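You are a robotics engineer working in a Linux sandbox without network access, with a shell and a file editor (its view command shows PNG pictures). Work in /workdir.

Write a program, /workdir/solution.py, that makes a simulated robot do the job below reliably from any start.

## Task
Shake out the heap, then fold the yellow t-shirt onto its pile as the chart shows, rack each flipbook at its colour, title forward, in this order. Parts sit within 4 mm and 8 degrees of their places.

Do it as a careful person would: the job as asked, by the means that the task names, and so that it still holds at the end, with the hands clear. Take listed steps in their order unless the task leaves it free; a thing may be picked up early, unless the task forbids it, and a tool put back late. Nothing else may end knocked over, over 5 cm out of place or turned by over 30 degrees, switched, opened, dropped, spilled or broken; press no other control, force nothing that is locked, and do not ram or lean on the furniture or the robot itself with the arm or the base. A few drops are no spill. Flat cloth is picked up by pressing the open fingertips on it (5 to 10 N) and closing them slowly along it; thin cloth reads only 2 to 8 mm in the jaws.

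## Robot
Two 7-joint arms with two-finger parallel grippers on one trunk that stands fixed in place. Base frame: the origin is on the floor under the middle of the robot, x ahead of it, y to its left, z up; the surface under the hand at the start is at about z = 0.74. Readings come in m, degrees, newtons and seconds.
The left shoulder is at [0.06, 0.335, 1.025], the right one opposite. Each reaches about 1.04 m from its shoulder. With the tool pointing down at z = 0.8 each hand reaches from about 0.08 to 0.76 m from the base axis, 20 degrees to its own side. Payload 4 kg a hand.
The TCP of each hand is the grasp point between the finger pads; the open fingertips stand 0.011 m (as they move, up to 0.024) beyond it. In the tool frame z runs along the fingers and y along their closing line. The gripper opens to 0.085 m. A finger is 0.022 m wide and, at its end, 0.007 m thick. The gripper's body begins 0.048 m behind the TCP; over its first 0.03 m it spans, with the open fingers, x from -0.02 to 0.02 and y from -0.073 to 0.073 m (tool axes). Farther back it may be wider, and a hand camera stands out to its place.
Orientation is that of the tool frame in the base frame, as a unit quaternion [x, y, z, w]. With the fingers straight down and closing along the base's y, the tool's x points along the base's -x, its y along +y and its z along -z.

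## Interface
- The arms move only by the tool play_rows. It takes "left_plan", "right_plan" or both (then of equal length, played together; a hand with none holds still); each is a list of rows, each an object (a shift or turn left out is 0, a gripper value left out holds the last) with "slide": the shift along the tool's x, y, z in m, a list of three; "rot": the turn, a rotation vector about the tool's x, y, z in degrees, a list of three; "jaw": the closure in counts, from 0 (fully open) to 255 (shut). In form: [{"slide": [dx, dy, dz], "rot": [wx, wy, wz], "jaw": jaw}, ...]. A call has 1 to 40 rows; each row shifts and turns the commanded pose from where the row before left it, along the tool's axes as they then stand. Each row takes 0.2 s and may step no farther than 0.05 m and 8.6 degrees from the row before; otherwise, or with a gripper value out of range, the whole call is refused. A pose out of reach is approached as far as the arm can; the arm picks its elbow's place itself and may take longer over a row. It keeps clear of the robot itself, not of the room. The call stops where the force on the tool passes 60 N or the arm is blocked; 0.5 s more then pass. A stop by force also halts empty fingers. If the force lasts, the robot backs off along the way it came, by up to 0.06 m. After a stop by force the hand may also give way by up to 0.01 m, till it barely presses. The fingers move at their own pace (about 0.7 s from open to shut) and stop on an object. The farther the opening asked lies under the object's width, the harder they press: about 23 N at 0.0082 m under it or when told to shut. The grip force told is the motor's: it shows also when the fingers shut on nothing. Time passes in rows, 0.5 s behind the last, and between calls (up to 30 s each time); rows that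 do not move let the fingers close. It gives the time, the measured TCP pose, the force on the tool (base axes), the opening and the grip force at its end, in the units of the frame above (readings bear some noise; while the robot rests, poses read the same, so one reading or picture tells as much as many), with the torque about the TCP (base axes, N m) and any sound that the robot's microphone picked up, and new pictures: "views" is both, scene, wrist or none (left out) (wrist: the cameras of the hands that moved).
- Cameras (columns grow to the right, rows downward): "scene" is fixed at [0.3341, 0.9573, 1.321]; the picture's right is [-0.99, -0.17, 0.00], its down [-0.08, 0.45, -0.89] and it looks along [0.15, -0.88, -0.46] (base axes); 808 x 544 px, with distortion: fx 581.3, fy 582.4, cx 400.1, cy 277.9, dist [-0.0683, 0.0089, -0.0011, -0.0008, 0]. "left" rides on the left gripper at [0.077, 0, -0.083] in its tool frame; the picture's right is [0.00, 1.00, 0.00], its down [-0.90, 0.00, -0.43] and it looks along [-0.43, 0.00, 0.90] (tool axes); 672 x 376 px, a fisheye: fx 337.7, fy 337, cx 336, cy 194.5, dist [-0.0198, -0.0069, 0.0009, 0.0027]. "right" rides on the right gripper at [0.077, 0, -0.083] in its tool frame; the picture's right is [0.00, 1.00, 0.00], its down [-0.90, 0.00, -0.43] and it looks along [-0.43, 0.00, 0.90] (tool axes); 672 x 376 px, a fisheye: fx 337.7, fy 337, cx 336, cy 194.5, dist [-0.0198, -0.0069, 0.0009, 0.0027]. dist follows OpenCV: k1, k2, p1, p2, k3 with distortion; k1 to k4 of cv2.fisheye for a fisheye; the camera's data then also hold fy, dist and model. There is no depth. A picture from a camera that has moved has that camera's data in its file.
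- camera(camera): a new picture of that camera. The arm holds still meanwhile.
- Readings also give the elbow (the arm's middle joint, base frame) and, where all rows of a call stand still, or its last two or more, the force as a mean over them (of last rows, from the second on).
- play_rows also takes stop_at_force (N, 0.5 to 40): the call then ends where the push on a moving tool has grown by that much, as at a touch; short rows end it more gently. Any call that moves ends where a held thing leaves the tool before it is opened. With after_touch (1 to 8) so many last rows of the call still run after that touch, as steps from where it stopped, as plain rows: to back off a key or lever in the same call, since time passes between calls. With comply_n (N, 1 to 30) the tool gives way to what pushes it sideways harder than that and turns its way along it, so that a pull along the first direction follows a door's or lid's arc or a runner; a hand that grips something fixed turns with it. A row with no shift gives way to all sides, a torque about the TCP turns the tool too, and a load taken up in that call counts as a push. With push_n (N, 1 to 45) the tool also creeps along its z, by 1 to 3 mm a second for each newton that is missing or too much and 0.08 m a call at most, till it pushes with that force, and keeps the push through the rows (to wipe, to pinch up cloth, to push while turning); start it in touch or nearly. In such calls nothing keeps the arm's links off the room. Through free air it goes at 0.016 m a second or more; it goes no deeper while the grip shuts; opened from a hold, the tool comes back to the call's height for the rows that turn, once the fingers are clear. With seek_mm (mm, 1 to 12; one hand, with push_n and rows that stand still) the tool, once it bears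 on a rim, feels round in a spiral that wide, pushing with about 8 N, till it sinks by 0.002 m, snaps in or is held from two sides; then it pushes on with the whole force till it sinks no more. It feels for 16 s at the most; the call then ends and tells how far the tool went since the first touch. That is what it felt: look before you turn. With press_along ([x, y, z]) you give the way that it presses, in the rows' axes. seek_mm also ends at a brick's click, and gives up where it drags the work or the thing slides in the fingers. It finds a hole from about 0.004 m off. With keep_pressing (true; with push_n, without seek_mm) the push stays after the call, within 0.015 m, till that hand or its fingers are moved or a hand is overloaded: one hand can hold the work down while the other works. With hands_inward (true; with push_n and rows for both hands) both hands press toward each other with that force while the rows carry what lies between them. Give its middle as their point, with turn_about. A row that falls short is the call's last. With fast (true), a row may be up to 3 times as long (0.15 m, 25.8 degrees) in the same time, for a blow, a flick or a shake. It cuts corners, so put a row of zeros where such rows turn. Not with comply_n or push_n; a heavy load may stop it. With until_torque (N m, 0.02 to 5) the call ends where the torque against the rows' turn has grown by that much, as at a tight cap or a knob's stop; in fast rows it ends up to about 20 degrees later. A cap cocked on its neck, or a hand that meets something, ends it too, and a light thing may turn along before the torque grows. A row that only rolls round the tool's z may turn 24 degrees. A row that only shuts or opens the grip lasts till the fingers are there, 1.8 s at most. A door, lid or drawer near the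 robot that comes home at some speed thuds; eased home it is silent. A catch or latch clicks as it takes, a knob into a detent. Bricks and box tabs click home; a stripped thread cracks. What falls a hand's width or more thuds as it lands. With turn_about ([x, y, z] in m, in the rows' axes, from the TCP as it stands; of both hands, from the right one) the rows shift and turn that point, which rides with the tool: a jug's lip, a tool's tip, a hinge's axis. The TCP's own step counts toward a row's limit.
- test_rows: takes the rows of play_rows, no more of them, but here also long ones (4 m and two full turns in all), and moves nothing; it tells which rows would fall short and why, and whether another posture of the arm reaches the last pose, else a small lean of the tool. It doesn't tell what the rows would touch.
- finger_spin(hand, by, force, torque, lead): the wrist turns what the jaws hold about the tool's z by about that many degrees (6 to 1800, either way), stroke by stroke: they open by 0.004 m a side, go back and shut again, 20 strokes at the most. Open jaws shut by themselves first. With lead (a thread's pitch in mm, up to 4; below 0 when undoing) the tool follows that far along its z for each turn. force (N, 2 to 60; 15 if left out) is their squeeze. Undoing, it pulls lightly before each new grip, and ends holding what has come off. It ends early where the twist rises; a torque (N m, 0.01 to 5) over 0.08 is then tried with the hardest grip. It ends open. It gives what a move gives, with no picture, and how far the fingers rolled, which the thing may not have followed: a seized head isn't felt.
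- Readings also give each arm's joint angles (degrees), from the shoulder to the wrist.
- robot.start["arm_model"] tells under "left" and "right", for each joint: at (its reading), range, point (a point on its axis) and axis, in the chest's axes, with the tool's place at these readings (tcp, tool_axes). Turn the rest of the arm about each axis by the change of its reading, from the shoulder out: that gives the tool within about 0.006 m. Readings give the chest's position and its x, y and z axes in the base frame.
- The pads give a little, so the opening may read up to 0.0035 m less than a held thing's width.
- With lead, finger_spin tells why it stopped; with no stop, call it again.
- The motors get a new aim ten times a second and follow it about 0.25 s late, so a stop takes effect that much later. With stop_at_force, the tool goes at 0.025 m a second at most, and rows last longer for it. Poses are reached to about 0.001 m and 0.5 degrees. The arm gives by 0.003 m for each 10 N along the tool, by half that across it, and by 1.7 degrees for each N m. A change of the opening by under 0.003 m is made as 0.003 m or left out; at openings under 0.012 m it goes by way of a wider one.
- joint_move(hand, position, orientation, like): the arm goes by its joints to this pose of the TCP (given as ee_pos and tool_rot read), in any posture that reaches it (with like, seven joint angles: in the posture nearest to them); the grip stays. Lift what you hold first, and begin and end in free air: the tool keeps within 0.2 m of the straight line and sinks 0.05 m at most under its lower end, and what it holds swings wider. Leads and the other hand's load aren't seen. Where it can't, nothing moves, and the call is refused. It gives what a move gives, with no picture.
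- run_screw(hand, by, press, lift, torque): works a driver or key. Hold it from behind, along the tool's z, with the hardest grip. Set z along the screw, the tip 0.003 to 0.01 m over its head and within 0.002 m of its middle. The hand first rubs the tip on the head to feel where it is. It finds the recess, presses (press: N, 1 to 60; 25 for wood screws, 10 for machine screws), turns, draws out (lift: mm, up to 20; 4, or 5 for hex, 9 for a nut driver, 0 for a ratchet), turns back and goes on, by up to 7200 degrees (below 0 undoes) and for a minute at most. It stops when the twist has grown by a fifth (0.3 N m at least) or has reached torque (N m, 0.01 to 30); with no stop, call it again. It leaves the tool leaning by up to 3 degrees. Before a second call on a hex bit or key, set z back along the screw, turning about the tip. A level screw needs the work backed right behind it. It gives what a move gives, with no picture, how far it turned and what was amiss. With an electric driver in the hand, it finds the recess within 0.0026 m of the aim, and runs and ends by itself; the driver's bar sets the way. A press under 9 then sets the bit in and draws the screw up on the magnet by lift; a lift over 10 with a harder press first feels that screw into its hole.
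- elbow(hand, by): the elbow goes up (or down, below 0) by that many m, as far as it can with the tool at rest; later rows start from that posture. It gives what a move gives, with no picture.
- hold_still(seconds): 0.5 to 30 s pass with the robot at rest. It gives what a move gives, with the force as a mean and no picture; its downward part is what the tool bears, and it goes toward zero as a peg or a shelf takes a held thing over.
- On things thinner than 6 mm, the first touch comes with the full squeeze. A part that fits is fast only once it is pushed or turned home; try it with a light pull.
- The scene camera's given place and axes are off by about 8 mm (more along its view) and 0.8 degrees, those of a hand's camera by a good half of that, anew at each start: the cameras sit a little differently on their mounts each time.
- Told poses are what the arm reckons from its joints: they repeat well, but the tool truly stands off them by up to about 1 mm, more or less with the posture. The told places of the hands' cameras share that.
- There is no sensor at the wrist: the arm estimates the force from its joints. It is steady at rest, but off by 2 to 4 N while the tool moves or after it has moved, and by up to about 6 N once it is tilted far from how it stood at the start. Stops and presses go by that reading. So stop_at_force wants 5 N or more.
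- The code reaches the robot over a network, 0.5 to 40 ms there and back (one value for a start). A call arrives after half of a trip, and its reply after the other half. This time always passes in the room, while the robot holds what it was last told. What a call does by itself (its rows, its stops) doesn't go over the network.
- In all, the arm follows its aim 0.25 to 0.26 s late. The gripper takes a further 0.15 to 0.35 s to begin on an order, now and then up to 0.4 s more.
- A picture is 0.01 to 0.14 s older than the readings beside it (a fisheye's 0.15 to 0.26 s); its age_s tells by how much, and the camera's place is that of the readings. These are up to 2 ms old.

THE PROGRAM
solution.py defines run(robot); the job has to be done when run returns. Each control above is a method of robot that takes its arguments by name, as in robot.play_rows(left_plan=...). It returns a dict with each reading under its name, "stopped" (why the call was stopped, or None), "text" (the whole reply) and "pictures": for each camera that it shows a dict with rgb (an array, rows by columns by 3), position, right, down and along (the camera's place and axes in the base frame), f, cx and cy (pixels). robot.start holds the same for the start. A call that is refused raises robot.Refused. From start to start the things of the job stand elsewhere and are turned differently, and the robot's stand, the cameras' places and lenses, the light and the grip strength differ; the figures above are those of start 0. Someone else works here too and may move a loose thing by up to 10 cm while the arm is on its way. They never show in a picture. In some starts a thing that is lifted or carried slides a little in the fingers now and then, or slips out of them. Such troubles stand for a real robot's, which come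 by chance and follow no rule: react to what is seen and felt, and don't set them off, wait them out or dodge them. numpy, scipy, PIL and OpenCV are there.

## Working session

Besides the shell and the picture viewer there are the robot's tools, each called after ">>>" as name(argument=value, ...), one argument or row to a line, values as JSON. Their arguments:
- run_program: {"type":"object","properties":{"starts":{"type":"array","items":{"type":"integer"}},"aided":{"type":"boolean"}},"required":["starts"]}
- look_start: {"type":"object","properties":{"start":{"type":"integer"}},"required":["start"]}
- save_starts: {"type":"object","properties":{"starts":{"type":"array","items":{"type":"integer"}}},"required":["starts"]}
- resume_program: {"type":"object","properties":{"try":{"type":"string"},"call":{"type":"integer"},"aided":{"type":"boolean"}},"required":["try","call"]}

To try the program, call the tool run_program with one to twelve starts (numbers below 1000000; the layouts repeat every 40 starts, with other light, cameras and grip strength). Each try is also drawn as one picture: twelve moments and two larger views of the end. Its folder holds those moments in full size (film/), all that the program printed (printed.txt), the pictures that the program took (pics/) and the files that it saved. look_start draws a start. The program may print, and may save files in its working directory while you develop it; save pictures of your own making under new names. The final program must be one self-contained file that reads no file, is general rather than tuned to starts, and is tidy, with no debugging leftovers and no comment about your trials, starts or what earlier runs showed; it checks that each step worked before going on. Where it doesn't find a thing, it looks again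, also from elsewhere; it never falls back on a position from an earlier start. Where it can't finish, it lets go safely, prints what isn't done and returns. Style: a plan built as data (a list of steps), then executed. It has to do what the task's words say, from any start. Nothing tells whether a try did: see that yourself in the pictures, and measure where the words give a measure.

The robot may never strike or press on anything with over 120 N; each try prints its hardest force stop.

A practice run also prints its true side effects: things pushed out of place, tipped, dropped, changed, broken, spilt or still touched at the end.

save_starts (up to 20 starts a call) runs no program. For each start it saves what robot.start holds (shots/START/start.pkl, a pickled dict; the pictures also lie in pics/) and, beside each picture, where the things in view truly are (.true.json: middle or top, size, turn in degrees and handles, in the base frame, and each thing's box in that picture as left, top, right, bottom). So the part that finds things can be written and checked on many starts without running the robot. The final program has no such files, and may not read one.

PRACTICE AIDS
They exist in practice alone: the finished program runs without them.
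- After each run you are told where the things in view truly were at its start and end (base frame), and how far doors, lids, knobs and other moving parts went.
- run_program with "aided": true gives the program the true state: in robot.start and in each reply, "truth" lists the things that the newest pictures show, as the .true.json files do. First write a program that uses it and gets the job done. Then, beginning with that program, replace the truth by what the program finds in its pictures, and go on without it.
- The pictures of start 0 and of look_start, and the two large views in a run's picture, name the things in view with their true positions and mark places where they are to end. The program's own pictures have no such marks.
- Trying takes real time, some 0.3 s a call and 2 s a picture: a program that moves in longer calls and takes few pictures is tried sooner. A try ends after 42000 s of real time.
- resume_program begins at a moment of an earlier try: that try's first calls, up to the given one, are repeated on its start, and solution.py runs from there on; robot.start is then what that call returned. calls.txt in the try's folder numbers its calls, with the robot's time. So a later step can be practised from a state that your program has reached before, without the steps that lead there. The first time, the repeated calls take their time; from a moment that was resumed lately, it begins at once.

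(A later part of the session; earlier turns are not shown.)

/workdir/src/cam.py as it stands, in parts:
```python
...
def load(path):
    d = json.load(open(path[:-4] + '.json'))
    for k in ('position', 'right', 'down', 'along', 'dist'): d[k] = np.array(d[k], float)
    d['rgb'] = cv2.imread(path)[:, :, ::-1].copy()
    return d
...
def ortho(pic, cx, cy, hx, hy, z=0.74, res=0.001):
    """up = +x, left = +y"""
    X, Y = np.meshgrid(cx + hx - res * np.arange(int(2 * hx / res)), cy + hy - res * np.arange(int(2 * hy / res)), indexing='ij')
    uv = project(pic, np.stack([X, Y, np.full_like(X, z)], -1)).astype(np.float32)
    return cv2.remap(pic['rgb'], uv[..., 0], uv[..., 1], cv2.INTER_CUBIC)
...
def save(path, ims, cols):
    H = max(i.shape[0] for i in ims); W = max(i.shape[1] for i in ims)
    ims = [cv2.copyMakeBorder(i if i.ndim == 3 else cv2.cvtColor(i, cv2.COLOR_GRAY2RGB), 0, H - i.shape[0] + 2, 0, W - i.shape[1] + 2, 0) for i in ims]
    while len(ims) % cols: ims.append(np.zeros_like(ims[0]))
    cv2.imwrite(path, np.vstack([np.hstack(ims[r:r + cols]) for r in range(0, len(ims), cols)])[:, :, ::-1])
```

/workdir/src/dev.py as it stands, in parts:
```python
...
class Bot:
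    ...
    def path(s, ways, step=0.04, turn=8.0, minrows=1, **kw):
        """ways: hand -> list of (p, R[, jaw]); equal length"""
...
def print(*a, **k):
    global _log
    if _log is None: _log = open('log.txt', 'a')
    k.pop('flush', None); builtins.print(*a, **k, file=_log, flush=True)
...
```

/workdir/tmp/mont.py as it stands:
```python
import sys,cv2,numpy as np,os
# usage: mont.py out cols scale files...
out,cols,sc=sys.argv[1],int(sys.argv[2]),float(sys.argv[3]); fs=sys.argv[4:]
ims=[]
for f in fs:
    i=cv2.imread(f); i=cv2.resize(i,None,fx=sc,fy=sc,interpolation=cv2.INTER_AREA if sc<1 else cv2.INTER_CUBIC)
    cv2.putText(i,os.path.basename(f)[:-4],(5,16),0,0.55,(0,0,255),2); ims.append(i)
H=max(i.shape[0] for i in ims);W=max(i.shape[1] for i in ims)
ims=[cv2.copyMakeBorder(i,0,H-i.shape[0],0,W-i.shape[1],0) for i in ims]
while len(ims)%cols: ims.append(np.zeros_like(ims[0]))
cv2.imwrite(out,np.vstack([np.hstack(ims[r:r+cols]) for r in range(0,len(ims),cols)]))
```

```bash
cd /workdir; cat tmp/tab.py; python3 tmp/tab.py; python3 -c "
import json,glob
t=json.load(open(glob.glob('shots/7/pics/*scene*.true.json')[0]))
for x in (t if isinstance(t,list) else t['things']): print({k:v for k,v in x.items() if k!='box'})
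" | cut -c1-420
```

```text
import json,glob,pickle
import numpy as np
for i in range(40):
    T={}
    for c in ['scene','left','right']:
        try: d=json.load(open(f'shots/{i}/pics/000_{c}.true.json'))
        except: continue
        for t in d['things']:
            T.setdefault(t['name'],[])
            if not any(u['centre']==t['centre'] for u in T[t['name']]): T[t['name']].append(t)
    s=pickle.load(open(f'shots/{i}/start.pkl','rb'))
    h=T['yellow t-shirt'][0]
    b=T['sales rack board'][0]; p=T.get('shirt pile board',[{'centre':[0,0,0],'yaw':0}])[0]
    r=np.array(b['centre'][:2])
    d=np.array(h['neck'][:2])-h['centre'][:2]
    print(i,'rack',b['centre'][:2],b['yaw'],'heap',h['centre'][:2],'rel',np.round(h['centre'][:2]-r,3),h['top_z'],'ang %.0f'%np.degrees(np.arctan2(d[1],d[0])),'pile',p['centre'][:2],np.round(p['centre'][:2]-r,3),p['yaw'],'cam',s['pictures']['scene']['position'].round(2), 'L',np.round(s['left_ee_pos'],2),'R',np.round(s['right_ee_pos'],2))
0 rack [0.495, 0.405] -90.0 heap [0.77, -0.256] rel [ 0.275 -0.661] 0.86 ang -175 pile [0.516, -0.298] [ 0.021 -0.703] -93.0 cam [0.33 0.96 1.32] L [0.46 0.43 1.09] R [ 0.37 -0.04  1.05]
1 rack [0.595, 0.355] -90.0 heap [0.913, -0.327] rel [ 0.318 -0.682] 0.86 ang 164 pile [0.575, -0.346] [-0.02  -0.701] -98.0 cam [0.19 1.2  1.4 ] L [0.46 0.28 1.01] R [ 0.45 -0.09  1.03]
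2 rack [0.395, 0.205] -90.0 heap [0.696, -0.458] rel [ 0.301 -0.663] 0.86 ang -178 pile [0.365, -0.534] [-0.03  -0.739] -92.0 cam [0.04 0.74 1.24] L [0.49 0.24 1.01] R [ 0.49 -0.24  1.03]
3 rack [0.495, 0.305] -90.0 heap [0.831, -0.368] rel [ 0.336 -0.673] 0.86 ang -178 pile [0.466, -0.464] [-0.029 -0.769] -88.0 cam [0.18 1.2  1.36] L [0.41 0.2  1.09] R [ 0.53 -0.13  1.01]
4 rack [0.445, 0.205] -90.0 heap [0.753, -0.478] rel [ 0.308 -0.683] 0.86 ang 177 pile [0, 0] [-0.445 -0.205] 0 cam [ 0.14 -0.99  1.11] L [0.5  0.21 1.03] R [ 0.43 -0.15  1.09]
5 rack [0.545, 0.355] -90.0 heap [0.844, -0.342] rel [ 0.299 -0.697] 0.86 ang -176 pile [0.529, -0.382] [-0.016 -0.737] -88.0 cam [0.3  0.94 1.19] L [0.44 0.33 1.05] R [ 0.52 -0.15  1.01]
6 rack [0.445, 0.355] -90.0 heap [0.756, -0.337] rel [ 0.311 -0.692] 0.86 ang 174 pile [0.442, -0.353] [-0.003 -0.708] -82.0 cam [0.37 0.97 1.24] L [0.45 0.31 1.08] R [ 0.37 -0.04  1.05]
7 rack [0.445, 0.255] -90.0 heap [0.723, -0.424] rel [ 0.278 -0.679] 0.86 ang 164 pile [0.423, -0.424] [-0.022 -0.679] -87.0 cam [ 0.03 -0.84  1.27] L [0.5  0.22 1.02] R [ 0.44 -0.12  1.07]
8 rack [0.445, 0.255] -90.0 heap [0.772, -0.417] rel [ 0.327 -0.672] 0.86 ang -162 pile [0, 0] [-0.445 -0.255] 0 cam [0.22 1.17 1.39] L [0.46 0.28 1.05] R [ 0.44 -0.13  1.08]
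9 rack [0.395, 0.205] -90.0 heap [0.682, -0.485] rel [ 0.287 -0.69 ] 0.86 ang 169 pile [0, 0] [-0.395 -0.205] 0 cam [0.15 0.78 1.23] L [0.42 0.18 1.07] R [ 0.43 -0.17  1.08]
10 rack [0.495, 0.305] -90.0 heap [0.786, -0.368] rel [ 0.291 -0.673] 0.86 ang -173 pile [0.502, -0.456] [ 0.007 -0.761] -87.0 cam [0.18 0.84 1.28] L [0.4  0.23 1.11] R [ 0.52 -0.14  1.03]
11 rack [0.445, 0.255] -90.0 heap [0.74, -0.44] rel [ 0.295 -0.695] 0.86 ang 179 pile [0, 0] [-0.445 -0.255] 0 cam [-0.08  0.7   1.15] L [0.48 0.26 1.05] R [ 0.43 -0.16  1.08]
12 rack [0.445, 0.355] -90.0 heap [0.775, -0.267] rel [ 0.33  -0.622] 0.86 ang 179 pile [0.416, -0.321] [-0.029 -0.676] -85.0 cam [0.25 0.94 1.28] L [0.4  0.36 1.09] R [ 0.53 -0.12  1.02]
13 rack [0.495, 0.305] -90.0 heap [0.819, -0.384] rel [ 0.324 -0.689] 0.86 ang 156 pile [0, 0] [-0.495 -0.305] 0 cam [0.32 1.21 1.47] L [0.48 0.25 1.08] R [ 0.44 -0.14  1.11]
14 rack [0.545, 0.355] -90.0 heap [0.88, -0.279] rel [ 0.335 -0.634] 0.86 ang -172 pile [0.528, -0.34] [-0.017 -0.695] -93.0 cam [0.41 1.01 1.15] L [0.53 0.41 1.05] R [ 0.45 -0.09  1.06]
15 rack [0.595, 0.305] -90.0 heap [0.896, -0.317] rel [ 0.301 -0.622] 0.86 ang 167 pile [0, 0] [-0.595 -0.305] 0 cam [0.06 1.05 1.35] L [0.44 0.32 1.1 ] R [ 0.44 -0.14  1.06]
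16 rack [0.495, 0.305] -90.0 heap [0.779, -0.39] rel [ 0.284 -0.695] 0.86 ang 160 pile [0, 0] [-0.495 -0.305] 0 cam [0.55 1.27 1.3 ] L [0.46 0.29 1.06] R [ 0.45 -0.09  1.09]
17 rack [0.495, 0.305] -90.0 heap [0.831, -0.361] rel [ 0.336 -0.666] 0.86 ang -172 pile [0.511, -0.4] [ 0.016 -0.705] -89.0 cam [0.2  0.88 1.19] L [0.43 0.33 1.11] R [ 0.51 -0.18  1.04]
18 rack [0.495, 0.005] -90.0 heap [0.791, -0.638] rel [ 0.296 -0.643] 0.86 ang 162 pile [0.489, -0.697] [-0.006 -0.702] -101.0 cam [0.23 0.54 1.3 ] L [0.37 0.02 1.01] R [ 0.5  -0.52  1.03]
19 rack [0.545, 0.205] -90.0 heap [0.85, -0.476] rel [ 0.305 -0.681] 0.86 ang 169 pile [0, 0] [-0.545 -0.205] 0 cam [0.4  0.77 1.3 ] L [0.44 0.13 1.08] R [ 0.44 -0.15  1.07]
20 rack [0.595, 0.205] -90.0 heap [0.916, -0.438] rel [ 0.321 -0.643] 0.86 ang -159 pile [0, 0] [-0.595 -0.205] 0 cam [0.33 0.78 1.24] L [0.44 0.14 1.08] R [ 0.43 -0.17  1.07]
21 rack [0.395, 0.205] -90.0 heap [0.714, -0.437] rel [ 0.319 -0.642] 0.86 ang -166 pile [0.375, -0.457] [-0.02  -0.662] -90.0 cam [ 0.18 -0.98  1.1 ] L [0.43 0.16 1.06] R [ 0.49 -0.24  1.05]
22 rack [0.495, 0.355] -90.0 heap [0.782, -0.336] rel [ 0.287 -0.691] 0.86 ang -176 pile [0.488, -0.305] [-0.007 -0.66 ] -79.0 cam [ 0.16 -0.83  1.13] L [0.45 0.31 1.06] R [ 0.45 -0.11  1.11]
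23 rack [0.495, 0.305] -90.0 heap [0.84, -0.33] rel [ 0.345 -0.635] 0.86 ang 156 pile [0, 0] [-0.495 -0.305] 0 cam [0.29 0.92 1.23] L [0.49 0.24 1.07] R [ 0.45 -0.08  1.1 ]
24 rack [0.395, 0.605] -90.0 heap [0.697, -0.028] rel [ 0.302 -0.633] 0.86 ang -169 pile [0.361, -0.073] [-0.034 -0.678] -92.0 cam [-0.28  0.9   1.18] L [0.39 0.59 1.04] R [0.38 0.   1.08]
25 rack [0.395, 0.205] -90.0 heap [0.704, -0.482] rel [ 0.309 -0.687] 0.86 ang 179 pile [0, 0] [-0.395 -0.205] 0 cam [ 0.17 -1.33  1.34] L [0.42 0.18 1.08] R [ 0.49 -0.25  1.07]
26 rack [0.545, 0.355] -90.0 heap [0.872, -0.326] rel [ 0.327 -0.681] 0.86 ang 160 pile [0.563, -0.377] [ 0.018 -0.732] -88.0 cam [0.37 1.31 1.28] L [0.44 0.31 1.07] R [ 0.53 -0.13  1.03]
27 rack [0.495, 0.305] -90.0 heap [0.792, -0.355] rel [ 0.297 -0.66 ] 0.86 ang -159 pile [0.478, -0.403] [-0.017 -0.708] -79.0 cam [ 0.15 -0.83  1.13] L [0.51 0.37 1.02] R [ 0.44 -0.12  1.07]
28 rack [0.545, 0.355] -90.0 heap [0.846, -0.267] rel [ 0.301 -0.622] 0.86 ang 164 pile [0.556, -0.292] [ 0.011 -0.647] -94.0 cam [ 0.74 -0.82  1.11] L [0.47 0.28 1.05] R [ 0.44 -0.12  1.05]
29 rack [0.495, 0.205] -90.0 heap [0.775, -0.456] rel [ 0.28  -0.661] 0.86 ang -175 pile [0.477, -0.515] [-0.018 -0.72 ] -82.0 cam [0.3  0.77 1.29] L [0.42 0.18 1.11] R [ 0.5  -0.21  1.03]
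30 rack [0.445, 0.255] -90.0 heap [0.743, -0.407] rel [ 0.298 -0.662] 0.86 ang -162 pile [0, 0] [-0.445 -0.255] 0 cam [-0.04  0.73  1.15] L [0.47 0.27 1.03] R [ 0.43 -0.16  1.07]
31 rack [0.595, 0.255] -90.0 heap [0.935, -0.409] rel [ 0.34  -0.664] 0.86 ang 168 pile [0, 0] [-0.595 -0.255] 0 cam [0.61 0.88 1.26] L [0.48 0.26 1.05] R [ 0.52 -0.14  1.03]
32 rack [0.445, 0.355] -90.0 heap [0.763, -0.325] rel [ 0.318 -0.68 ] 0.86 ang -178 pile [0.444, -0.366] [-0.001 -0.721] -78.0 cam [-0.08  0.8   1.25] L [0.45 0.31 1.09] R [ 0.45 -0.09  1.06]
33 rack [0.445, 0.155] -90.0 heap [0.746, -0.499] rel [ 0.301 -0.654] 0.86 ang 168 pile [0.446, -0.517] [ 0.001 -0.672] -88.0 cam [0.25 1.86 1.81] L [0.53 0.14 1.02] R [ 0.45 -0.31  1.08]
34 rack [0.445, 0.155] -90.0 heap [0.711, -0.451] rel [ 0.266 -0.606] 0.86 ang 179 pile [0, 0] [-0.445 -0.155] 0 cam [-0.24  0.3   1.3 ] L [0.44 0.13 1.04] R [ 0.49 -0.24  1.06]
35 rack [0.545, 0.405] -90.0 heap [0.893, -0.229] rel [ 0.348 -0.634] 0.86 ang 176 pile [0, 0] [-0.545 -0.405] 0 cam [ 0.02 -1.06  1.13] L [0.5  0.4  1.05] R [ 0.37 -0.04  1.09]
36 rack [0.495, 0.305] -90.0 heap [0.794, -0.391] rel [ 0.299 -0.696] 0.86 ang -172 pile [0, 0] [-0.495 -0.305] 0 cam [0.33 0.88 1.23] L [0.46 0.28 1.09] R [ 0.44 -0.12  1.11]
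37 rack [0.395, 0.705] -90.0 heap [0.724, 0.074] rel [ 0.329 -0.631] 0.86 ang -167 pile [0.376, 0.01] [-0.019 -0.695] -92.0 cam [-0.3   1.46  1.19] L [0.38 0.52 1.02] R [0.37 0.05 1.08]
38 rack [0.495, 0.305] -90.0 heap [0.787, -0.389] rel [ 0.292 -0.694] 0.86 ang 167 pile [0, 0] [-0.495 -0.305] 0 cam [-0.06 -1.14  1.33] L [0.45 0.31 1.07] R [ 0.45 -0.09  1.07]
39 rack [0.395, 0.405] -90.0 heap [0.721, -0.231] rel [ 0.326 -0.636] 0.86 ang 177 pile [0.37, -0.247] [-0.025 -0.652] -85.0 cam [0.46 0.99 1.31] L [0.47 0.43 1.02] R [0.37 0.03 1.08]
{'name': 'yellow t-shirt', 'centre': [0.723, -0.424, 0.774], 'corners': [[0.629, -0.378, 0.742], [0.775, -0.541, 0.746], [0.824, -0.466, 0.753], [0.756, -0.32, 0.749]], 'top_z': 0.86, 'own_corners': [[0.79, -0.439, 0.742], [0.736, -0.426, 0.741], [0.716, -0.326, 0.741], [0.763, -0.517, 0.745]], 'lies_open': 0.21, 'neck': [0.635, -0.399, 0.742]}
{'name': 'pocket flipbook', 'centre': [0.365, 0.213, 0.801], 'size': [0.056, 0.012, 0.104], 'yaw': -90.0, 'tilt': 0, 'foot_top_z': [0.749, 0.853]}
{'name': 'pocket flipbook', 'centre': [0.42, 0.297, 0.801], 'size': [0.056, 0.012, 0.104], 'yaw': -90.0, 'tilt': 0, 'foot_top_z': [0.749, 0.853]}
{'name': 'pocket flipbook', 'centre': [0.31, 0.213, 0.801], 'size': [0.056, 0.012, 0.104], 'yaw': -90.0, 'tilt': 0, 'foot_top_z': [0.749, 0.853]}
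{'name': 'pocket flipbook', 'centre': [0.42, 0.213, 0.801], 'size': [0.056, 0.012, 0.104], 'yaw': -90.0, 'tilt': 0, 'foot_top_z': [0.749, 0.853]}
{'name': 'pocket flipbook', 'centre': [0.31, 0.297, 0.801], 'size': [0.056, 0.012, 0.104], 'yaw': -90.0, 'tilt': 0, 'foot_top_z': [0.749, 0.853]}
{'name': 'pocket flipbook', 'centre': [0.365, 0.297, 0.801], 'size': [0.056, 0.012, 0.104], 'yaw': -90.0, 'tilt': 0, 'foot_top_z': [0.749, 0.853]}
{'name': 'sales rack', 'centre': [0.533, 0.255, 0.781], 'size': [0.152, 0.132, 0.064], 'yaw': -90.0, 'tilt': 0, 'foot_top_z': [0.749, 0.813]}
{'name': 'sales rack board', 'centre': [0.445, 0.255, 0.75], 'size': [0.18, 0.33, 0.021], 'yaw': -90.0, 'tilt': 0, 'foot_top_z': [0.74, 0.761]}
{'name': 'folded yellow t-shirt', 'centre': [0.418, -0.429, 0.78], 'size': [0.189, 0.229, 0.021], 'yaw': -85.0, 'tilt': 0, 'foot_top_z': [0.77, 0.791]}
{'name': 'folded yellow t-shirt', 'centre': [0.43, -0.422, 0.759], 'size': [0.189, 0.229, 0.021], 'yaw': -88.0, 'tilt': 0, 'foot_top_z': [0.747, 0.771]}
{'name': 'shirt pile board', 'centre': [0.423, -0.424, 0.744], 'size': [0.23, 0.28, 0.009], 'yaw': -87.0, 'tilt': 0, 'foot_top_z': [0.74, 0.749]}
```

View /workdir/start0/pics/000_scene.png

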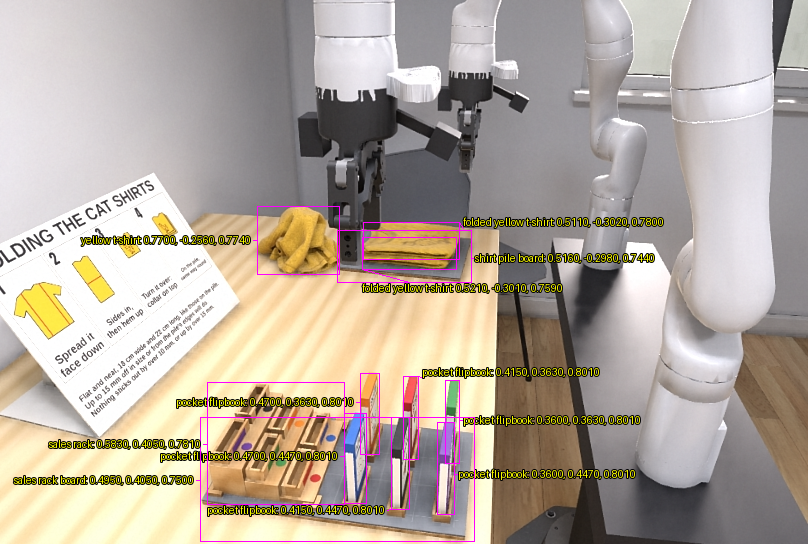

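```bash
cd /workdir; ls runs/004_start0/pics runs/006_start7/pics | grep png | tr '\n' ' '; cat runs/006_start7/solution.py; python3 tmp/mont.py tmp/m.png 2 1.0 runs/006_start7/pics/005_left.png runs/006_start7/pics/008_left.png runs/006_start7/pics/011_left.png runs/006_start7/pics/006_right.png runs/006_start7/pics/009_right.png runs/006_start7/pics/012_right.png
```

```text
000_left.png 000_right.png 000_scene.png 002_right.png 003_left.png 006_right.png 007_left.png 009_right.png 010_left.png 011_scene.png 000_left.png 000_right.png 000_scene.png 005_left.png 006_right.png 008_left.png 009_right.png 011_left.png 012_right.png import sys; sys.path.insert(0,'/workdir/src')
from dev import *
def run(robot):
    print('wall', time.time())
    b = Bot(robot)
    T = {t['name']: t for t in robot.start['truth']}
    c = V(*T['yellow t-shirt']['centre']); k = V(*T['sales rack board']['centre'])
    def like(h, p):
        a = azim(h, p); return [-a if h == 'left' else a, 20, 0, 85, 0, 75, 0]
    pl = V(k[0] - 0.0, k[1] - 0.0, 1.1); pr = V(k[0] + 0.1, k[1] - 0.6, 1.15)
    b.jmove('left', pl, tool(180, 25, 0), like('left', pl))
    b.jmove('right', pr, tool(180, 25, 0), like('right', pr))
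    b.snap('left'); b.snap('right')
    a = azim('right', c)
    pr = V(c[0] - 0.04, c[1], 0.97)
    b.move({'left': (V(k[0] + 0.06, k[1], 0.93), tool(180, 20, 0)), 'right': (pr, tool(180, 35, 0))})
    b.snap('left'); b.snap('right')
    b.move({'left': (V(k[0] - 0.09, k[1], 0.95), tool(180, 20, 0)), 'right': (V(k[0]-0.02, k[1]-0.7, 1.0), tool(180, 25, 0))})
    b.snap('left'); b.snap('right')
    pickle.dump(b.last['truth'], open('truth.pkl', 'wb'))
    print('wall', time.time())
```

View /workdir/tmp/m.png

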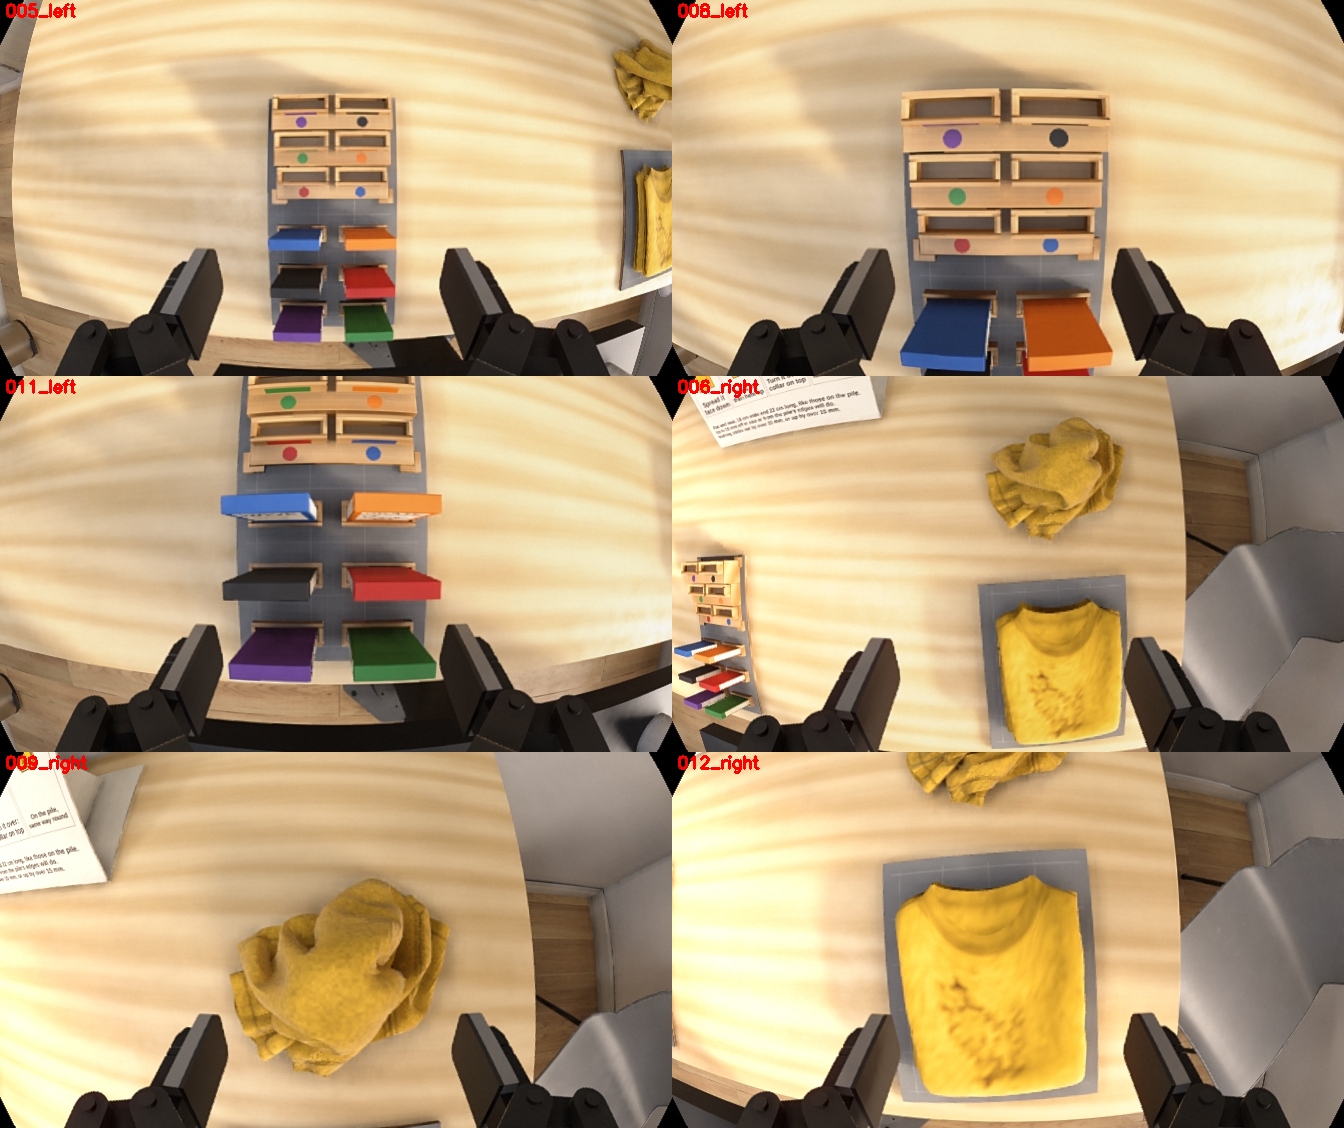

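```bash
cd /workdir; python3 - <<'E'
import cv2,numpy as np
a=cv2.imread('runs/006_start7/pics/008_left.png')[70:376,200:470]; a=cv2.resize(a,None,fx=2.6,fy=2.6,interpolation=cv2.INTER_CUBIC)
b=cv2.imread('runs/006_start7/pics/011_left.png')[0:306,200:470]; b=cv2.resize(b,None,fx=2.6,fy=2.6,interpolation=cv2.INTER_CUBIC)
cv2.imwrite('tmp/m.png',np.hstack([a,b]))
E
python3 tmp/mont.py tmp/m2.png 2 1.0 runs/004_start0/pics/003_left.png runs/004_start0/pics/007_left.png runs/004_start0/pics/010_left.png runs/004_start0/pics/002_right.png
```

```text
(no output)
```

View /workdir/tmp/m.png

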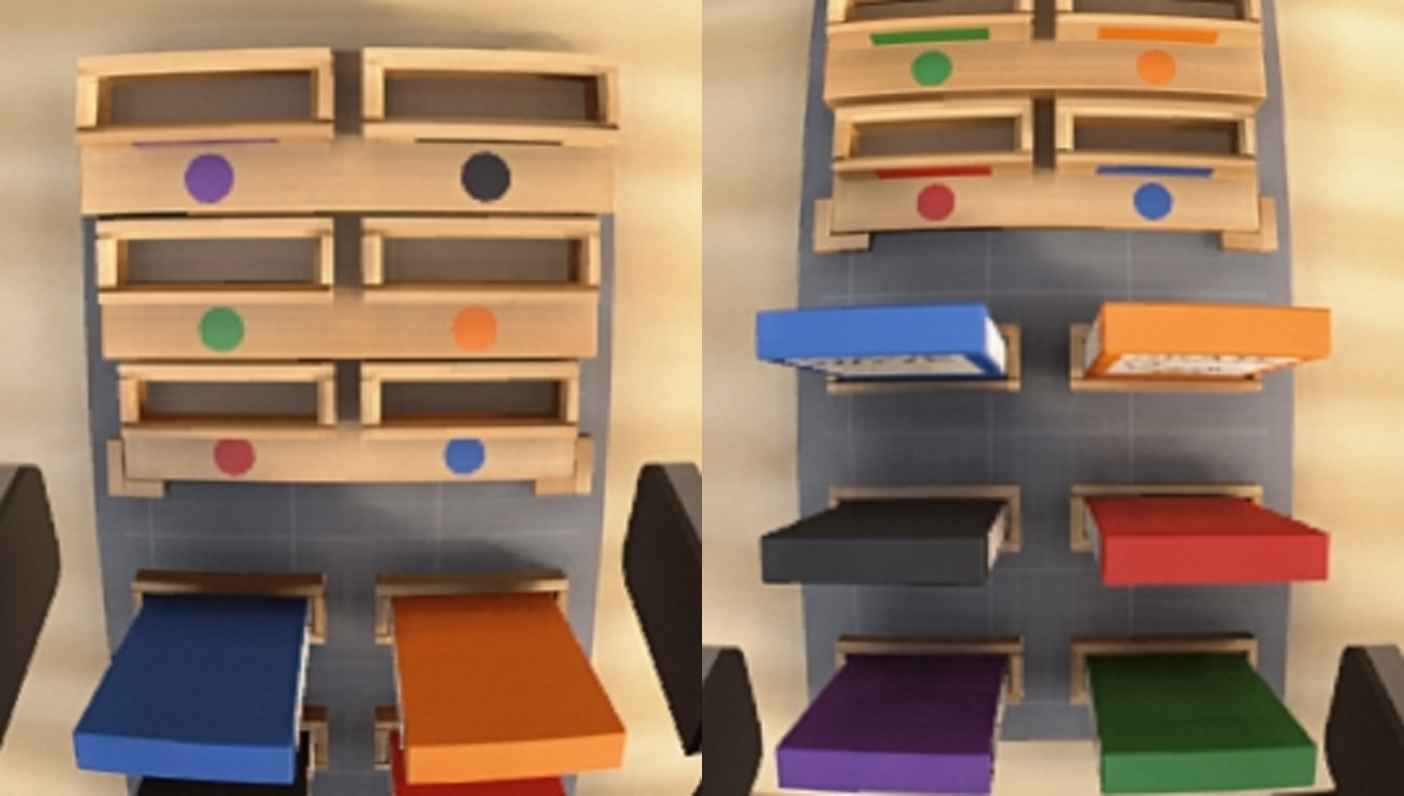

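View /workdir/tmp/m2.png

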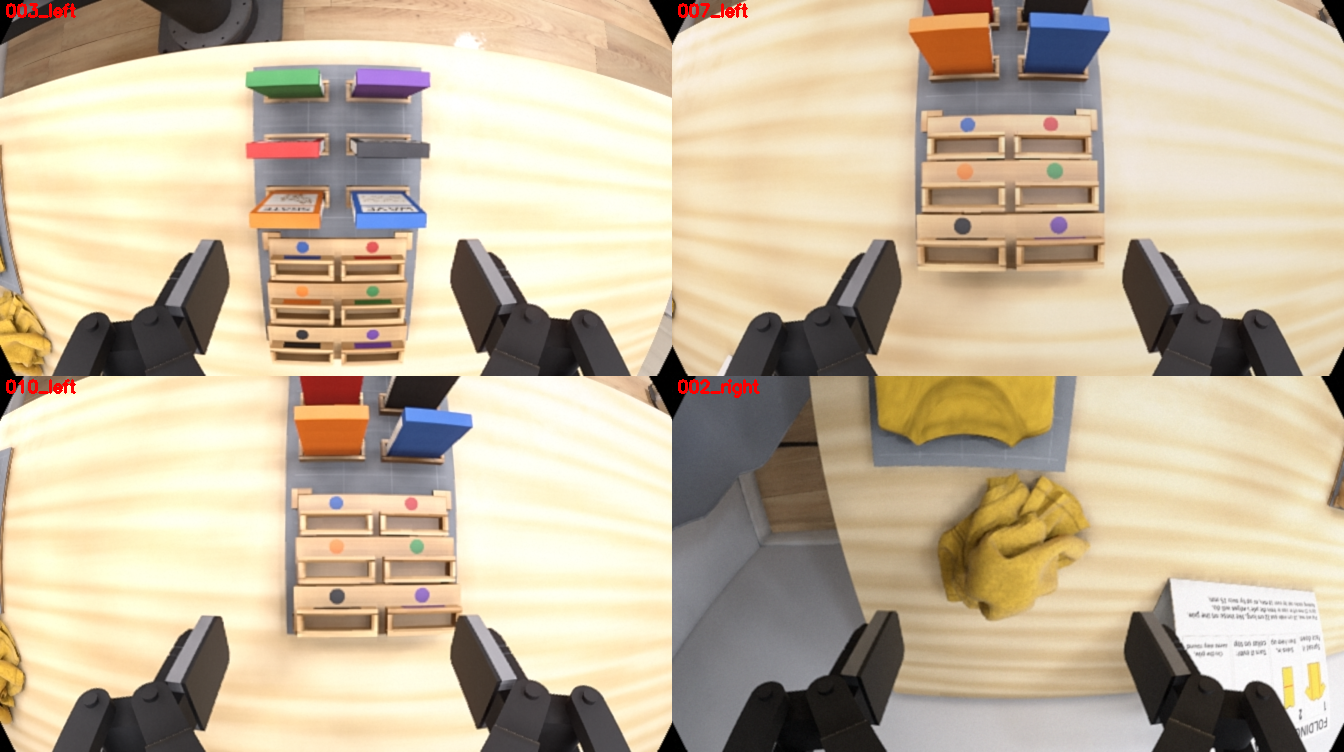

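```bash
cd /workdir; python3 - <<'E'
import json,glob
ys=set()
for i in range(40):
    for f in glob.glob(f'shots/{i}/pics/*.true.json'):
        for t in json.load(open(f))['things']:
            if 'flip' in t['name']: ys.add((t['yaw'],t['tilt']))
print(ys)
import sys; sys.path.insert(0,'src')
import cam, numpy as np
ims=[]
for s in (7,47,87,39,79,6,46,32):
    f=sorted(glob.glob(f'runs/008_start{s}/pics/*_right.png'))[-1]; p=cam.load(f)
    a=(p['position'][0],p['position'][1],0.28,0.30)
    ims.append(cam.ortho(p,*a,z=0.745,res=0.0016))
cam.save('tmp/m.png',ims,4)
E
head -12 runs/006_start7/calls.txt | cut -c1-200; sed -n 1,14p runs/008_start47/calls.txt | cut -c1-120
```

```text
{(-90.0, 0)}
1 9.1 s joint_move
2 16.9 s joint_move
3 16.9 s camera
4 16.9 s camera
5 18.7 s play_rows
6 18.7 s camera
7 18.8 s camera
8 20.8 s play_rows
9 20.8 s camera
10 20.9 s camera
1 8.9 s joint_move
2 17.1 s joint_move
3 18.8 s play_rows
4 20.3 s play_rows
5 22.0 s play_rows
6 22.7 s play_rows
7 23.5 s play_rows
8 26.8 s play_rows
9 30.1 s play_rows
10 35.5 s play_rows
11 38.0 s play_rows
12 38.0 s camera
13 40.8 s play_rows
14 42.7 s play_rows
```

View /workdir/tmp/m.png

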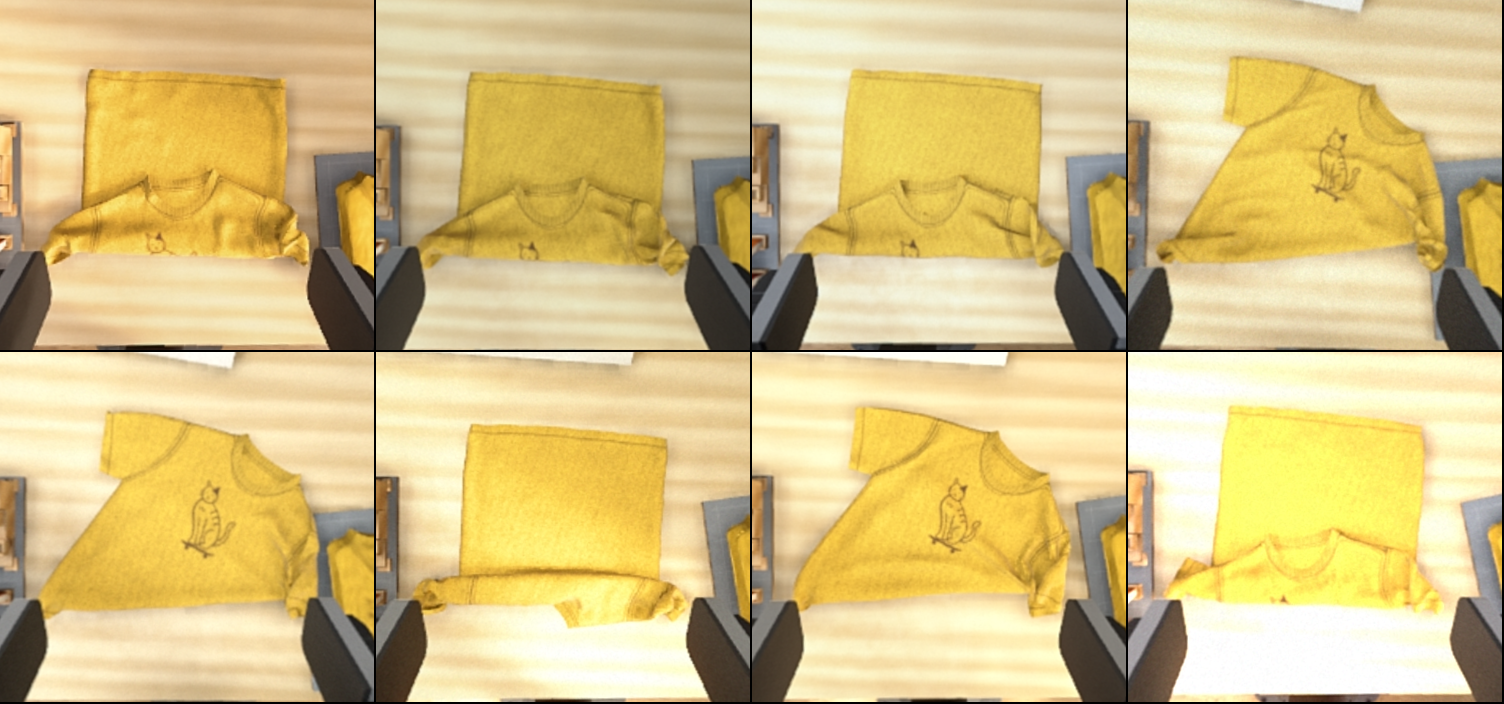

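```bash
cd /workdir; python3 - <<'E'
import json,glob,pickle
import sys; sys.path.insert(0,'src')
import cam, numpy as np, cv2
ims=[]
for s in (1,4,7,8,18,37):
    p=cam.load(f'runs/006_start{s}/pics/009_right.png')
    t=[t for t in json.load(open(f'shots/{s}/pics/000_scene.true.json'))['things']+json.load(open(f'shots/{s}/pics/000_right.true.json'))['things'] if t['name']=='yellow t-shirt'][0]
    c=t['centre']; a=(c[0],c[1],0.14,0.14); r=0.0008
    im=cam.ortho(p,*a,z=0.745,res=r)
    for i,q in enumerate(t['own_corners']+[t['neck']]): cv2.putText(im,str(i),(int((a[1]+.14-q[1])/r)-4,int((a[0]+.14-q[0])/r)+4),0,0.5,(255,0,0),2)
    ims.append(im)
for f in ('runs/009_start47/pics',):
    f=sorted(glob.glob(f+'/*_right.png'))[-1]; p=cam.load(f)
    ims.append(cam.ortho(p,0.52,-0.08,0.28,0.28,z=0.745,res=0.0016))
ims.append(cv2.resize(cv2.imread('runs/019_start47/c.png')[:,:,::-1],(350,350)))
cam.save('tmp/m.png',ims,4)
E
```

```text
(no output)
```

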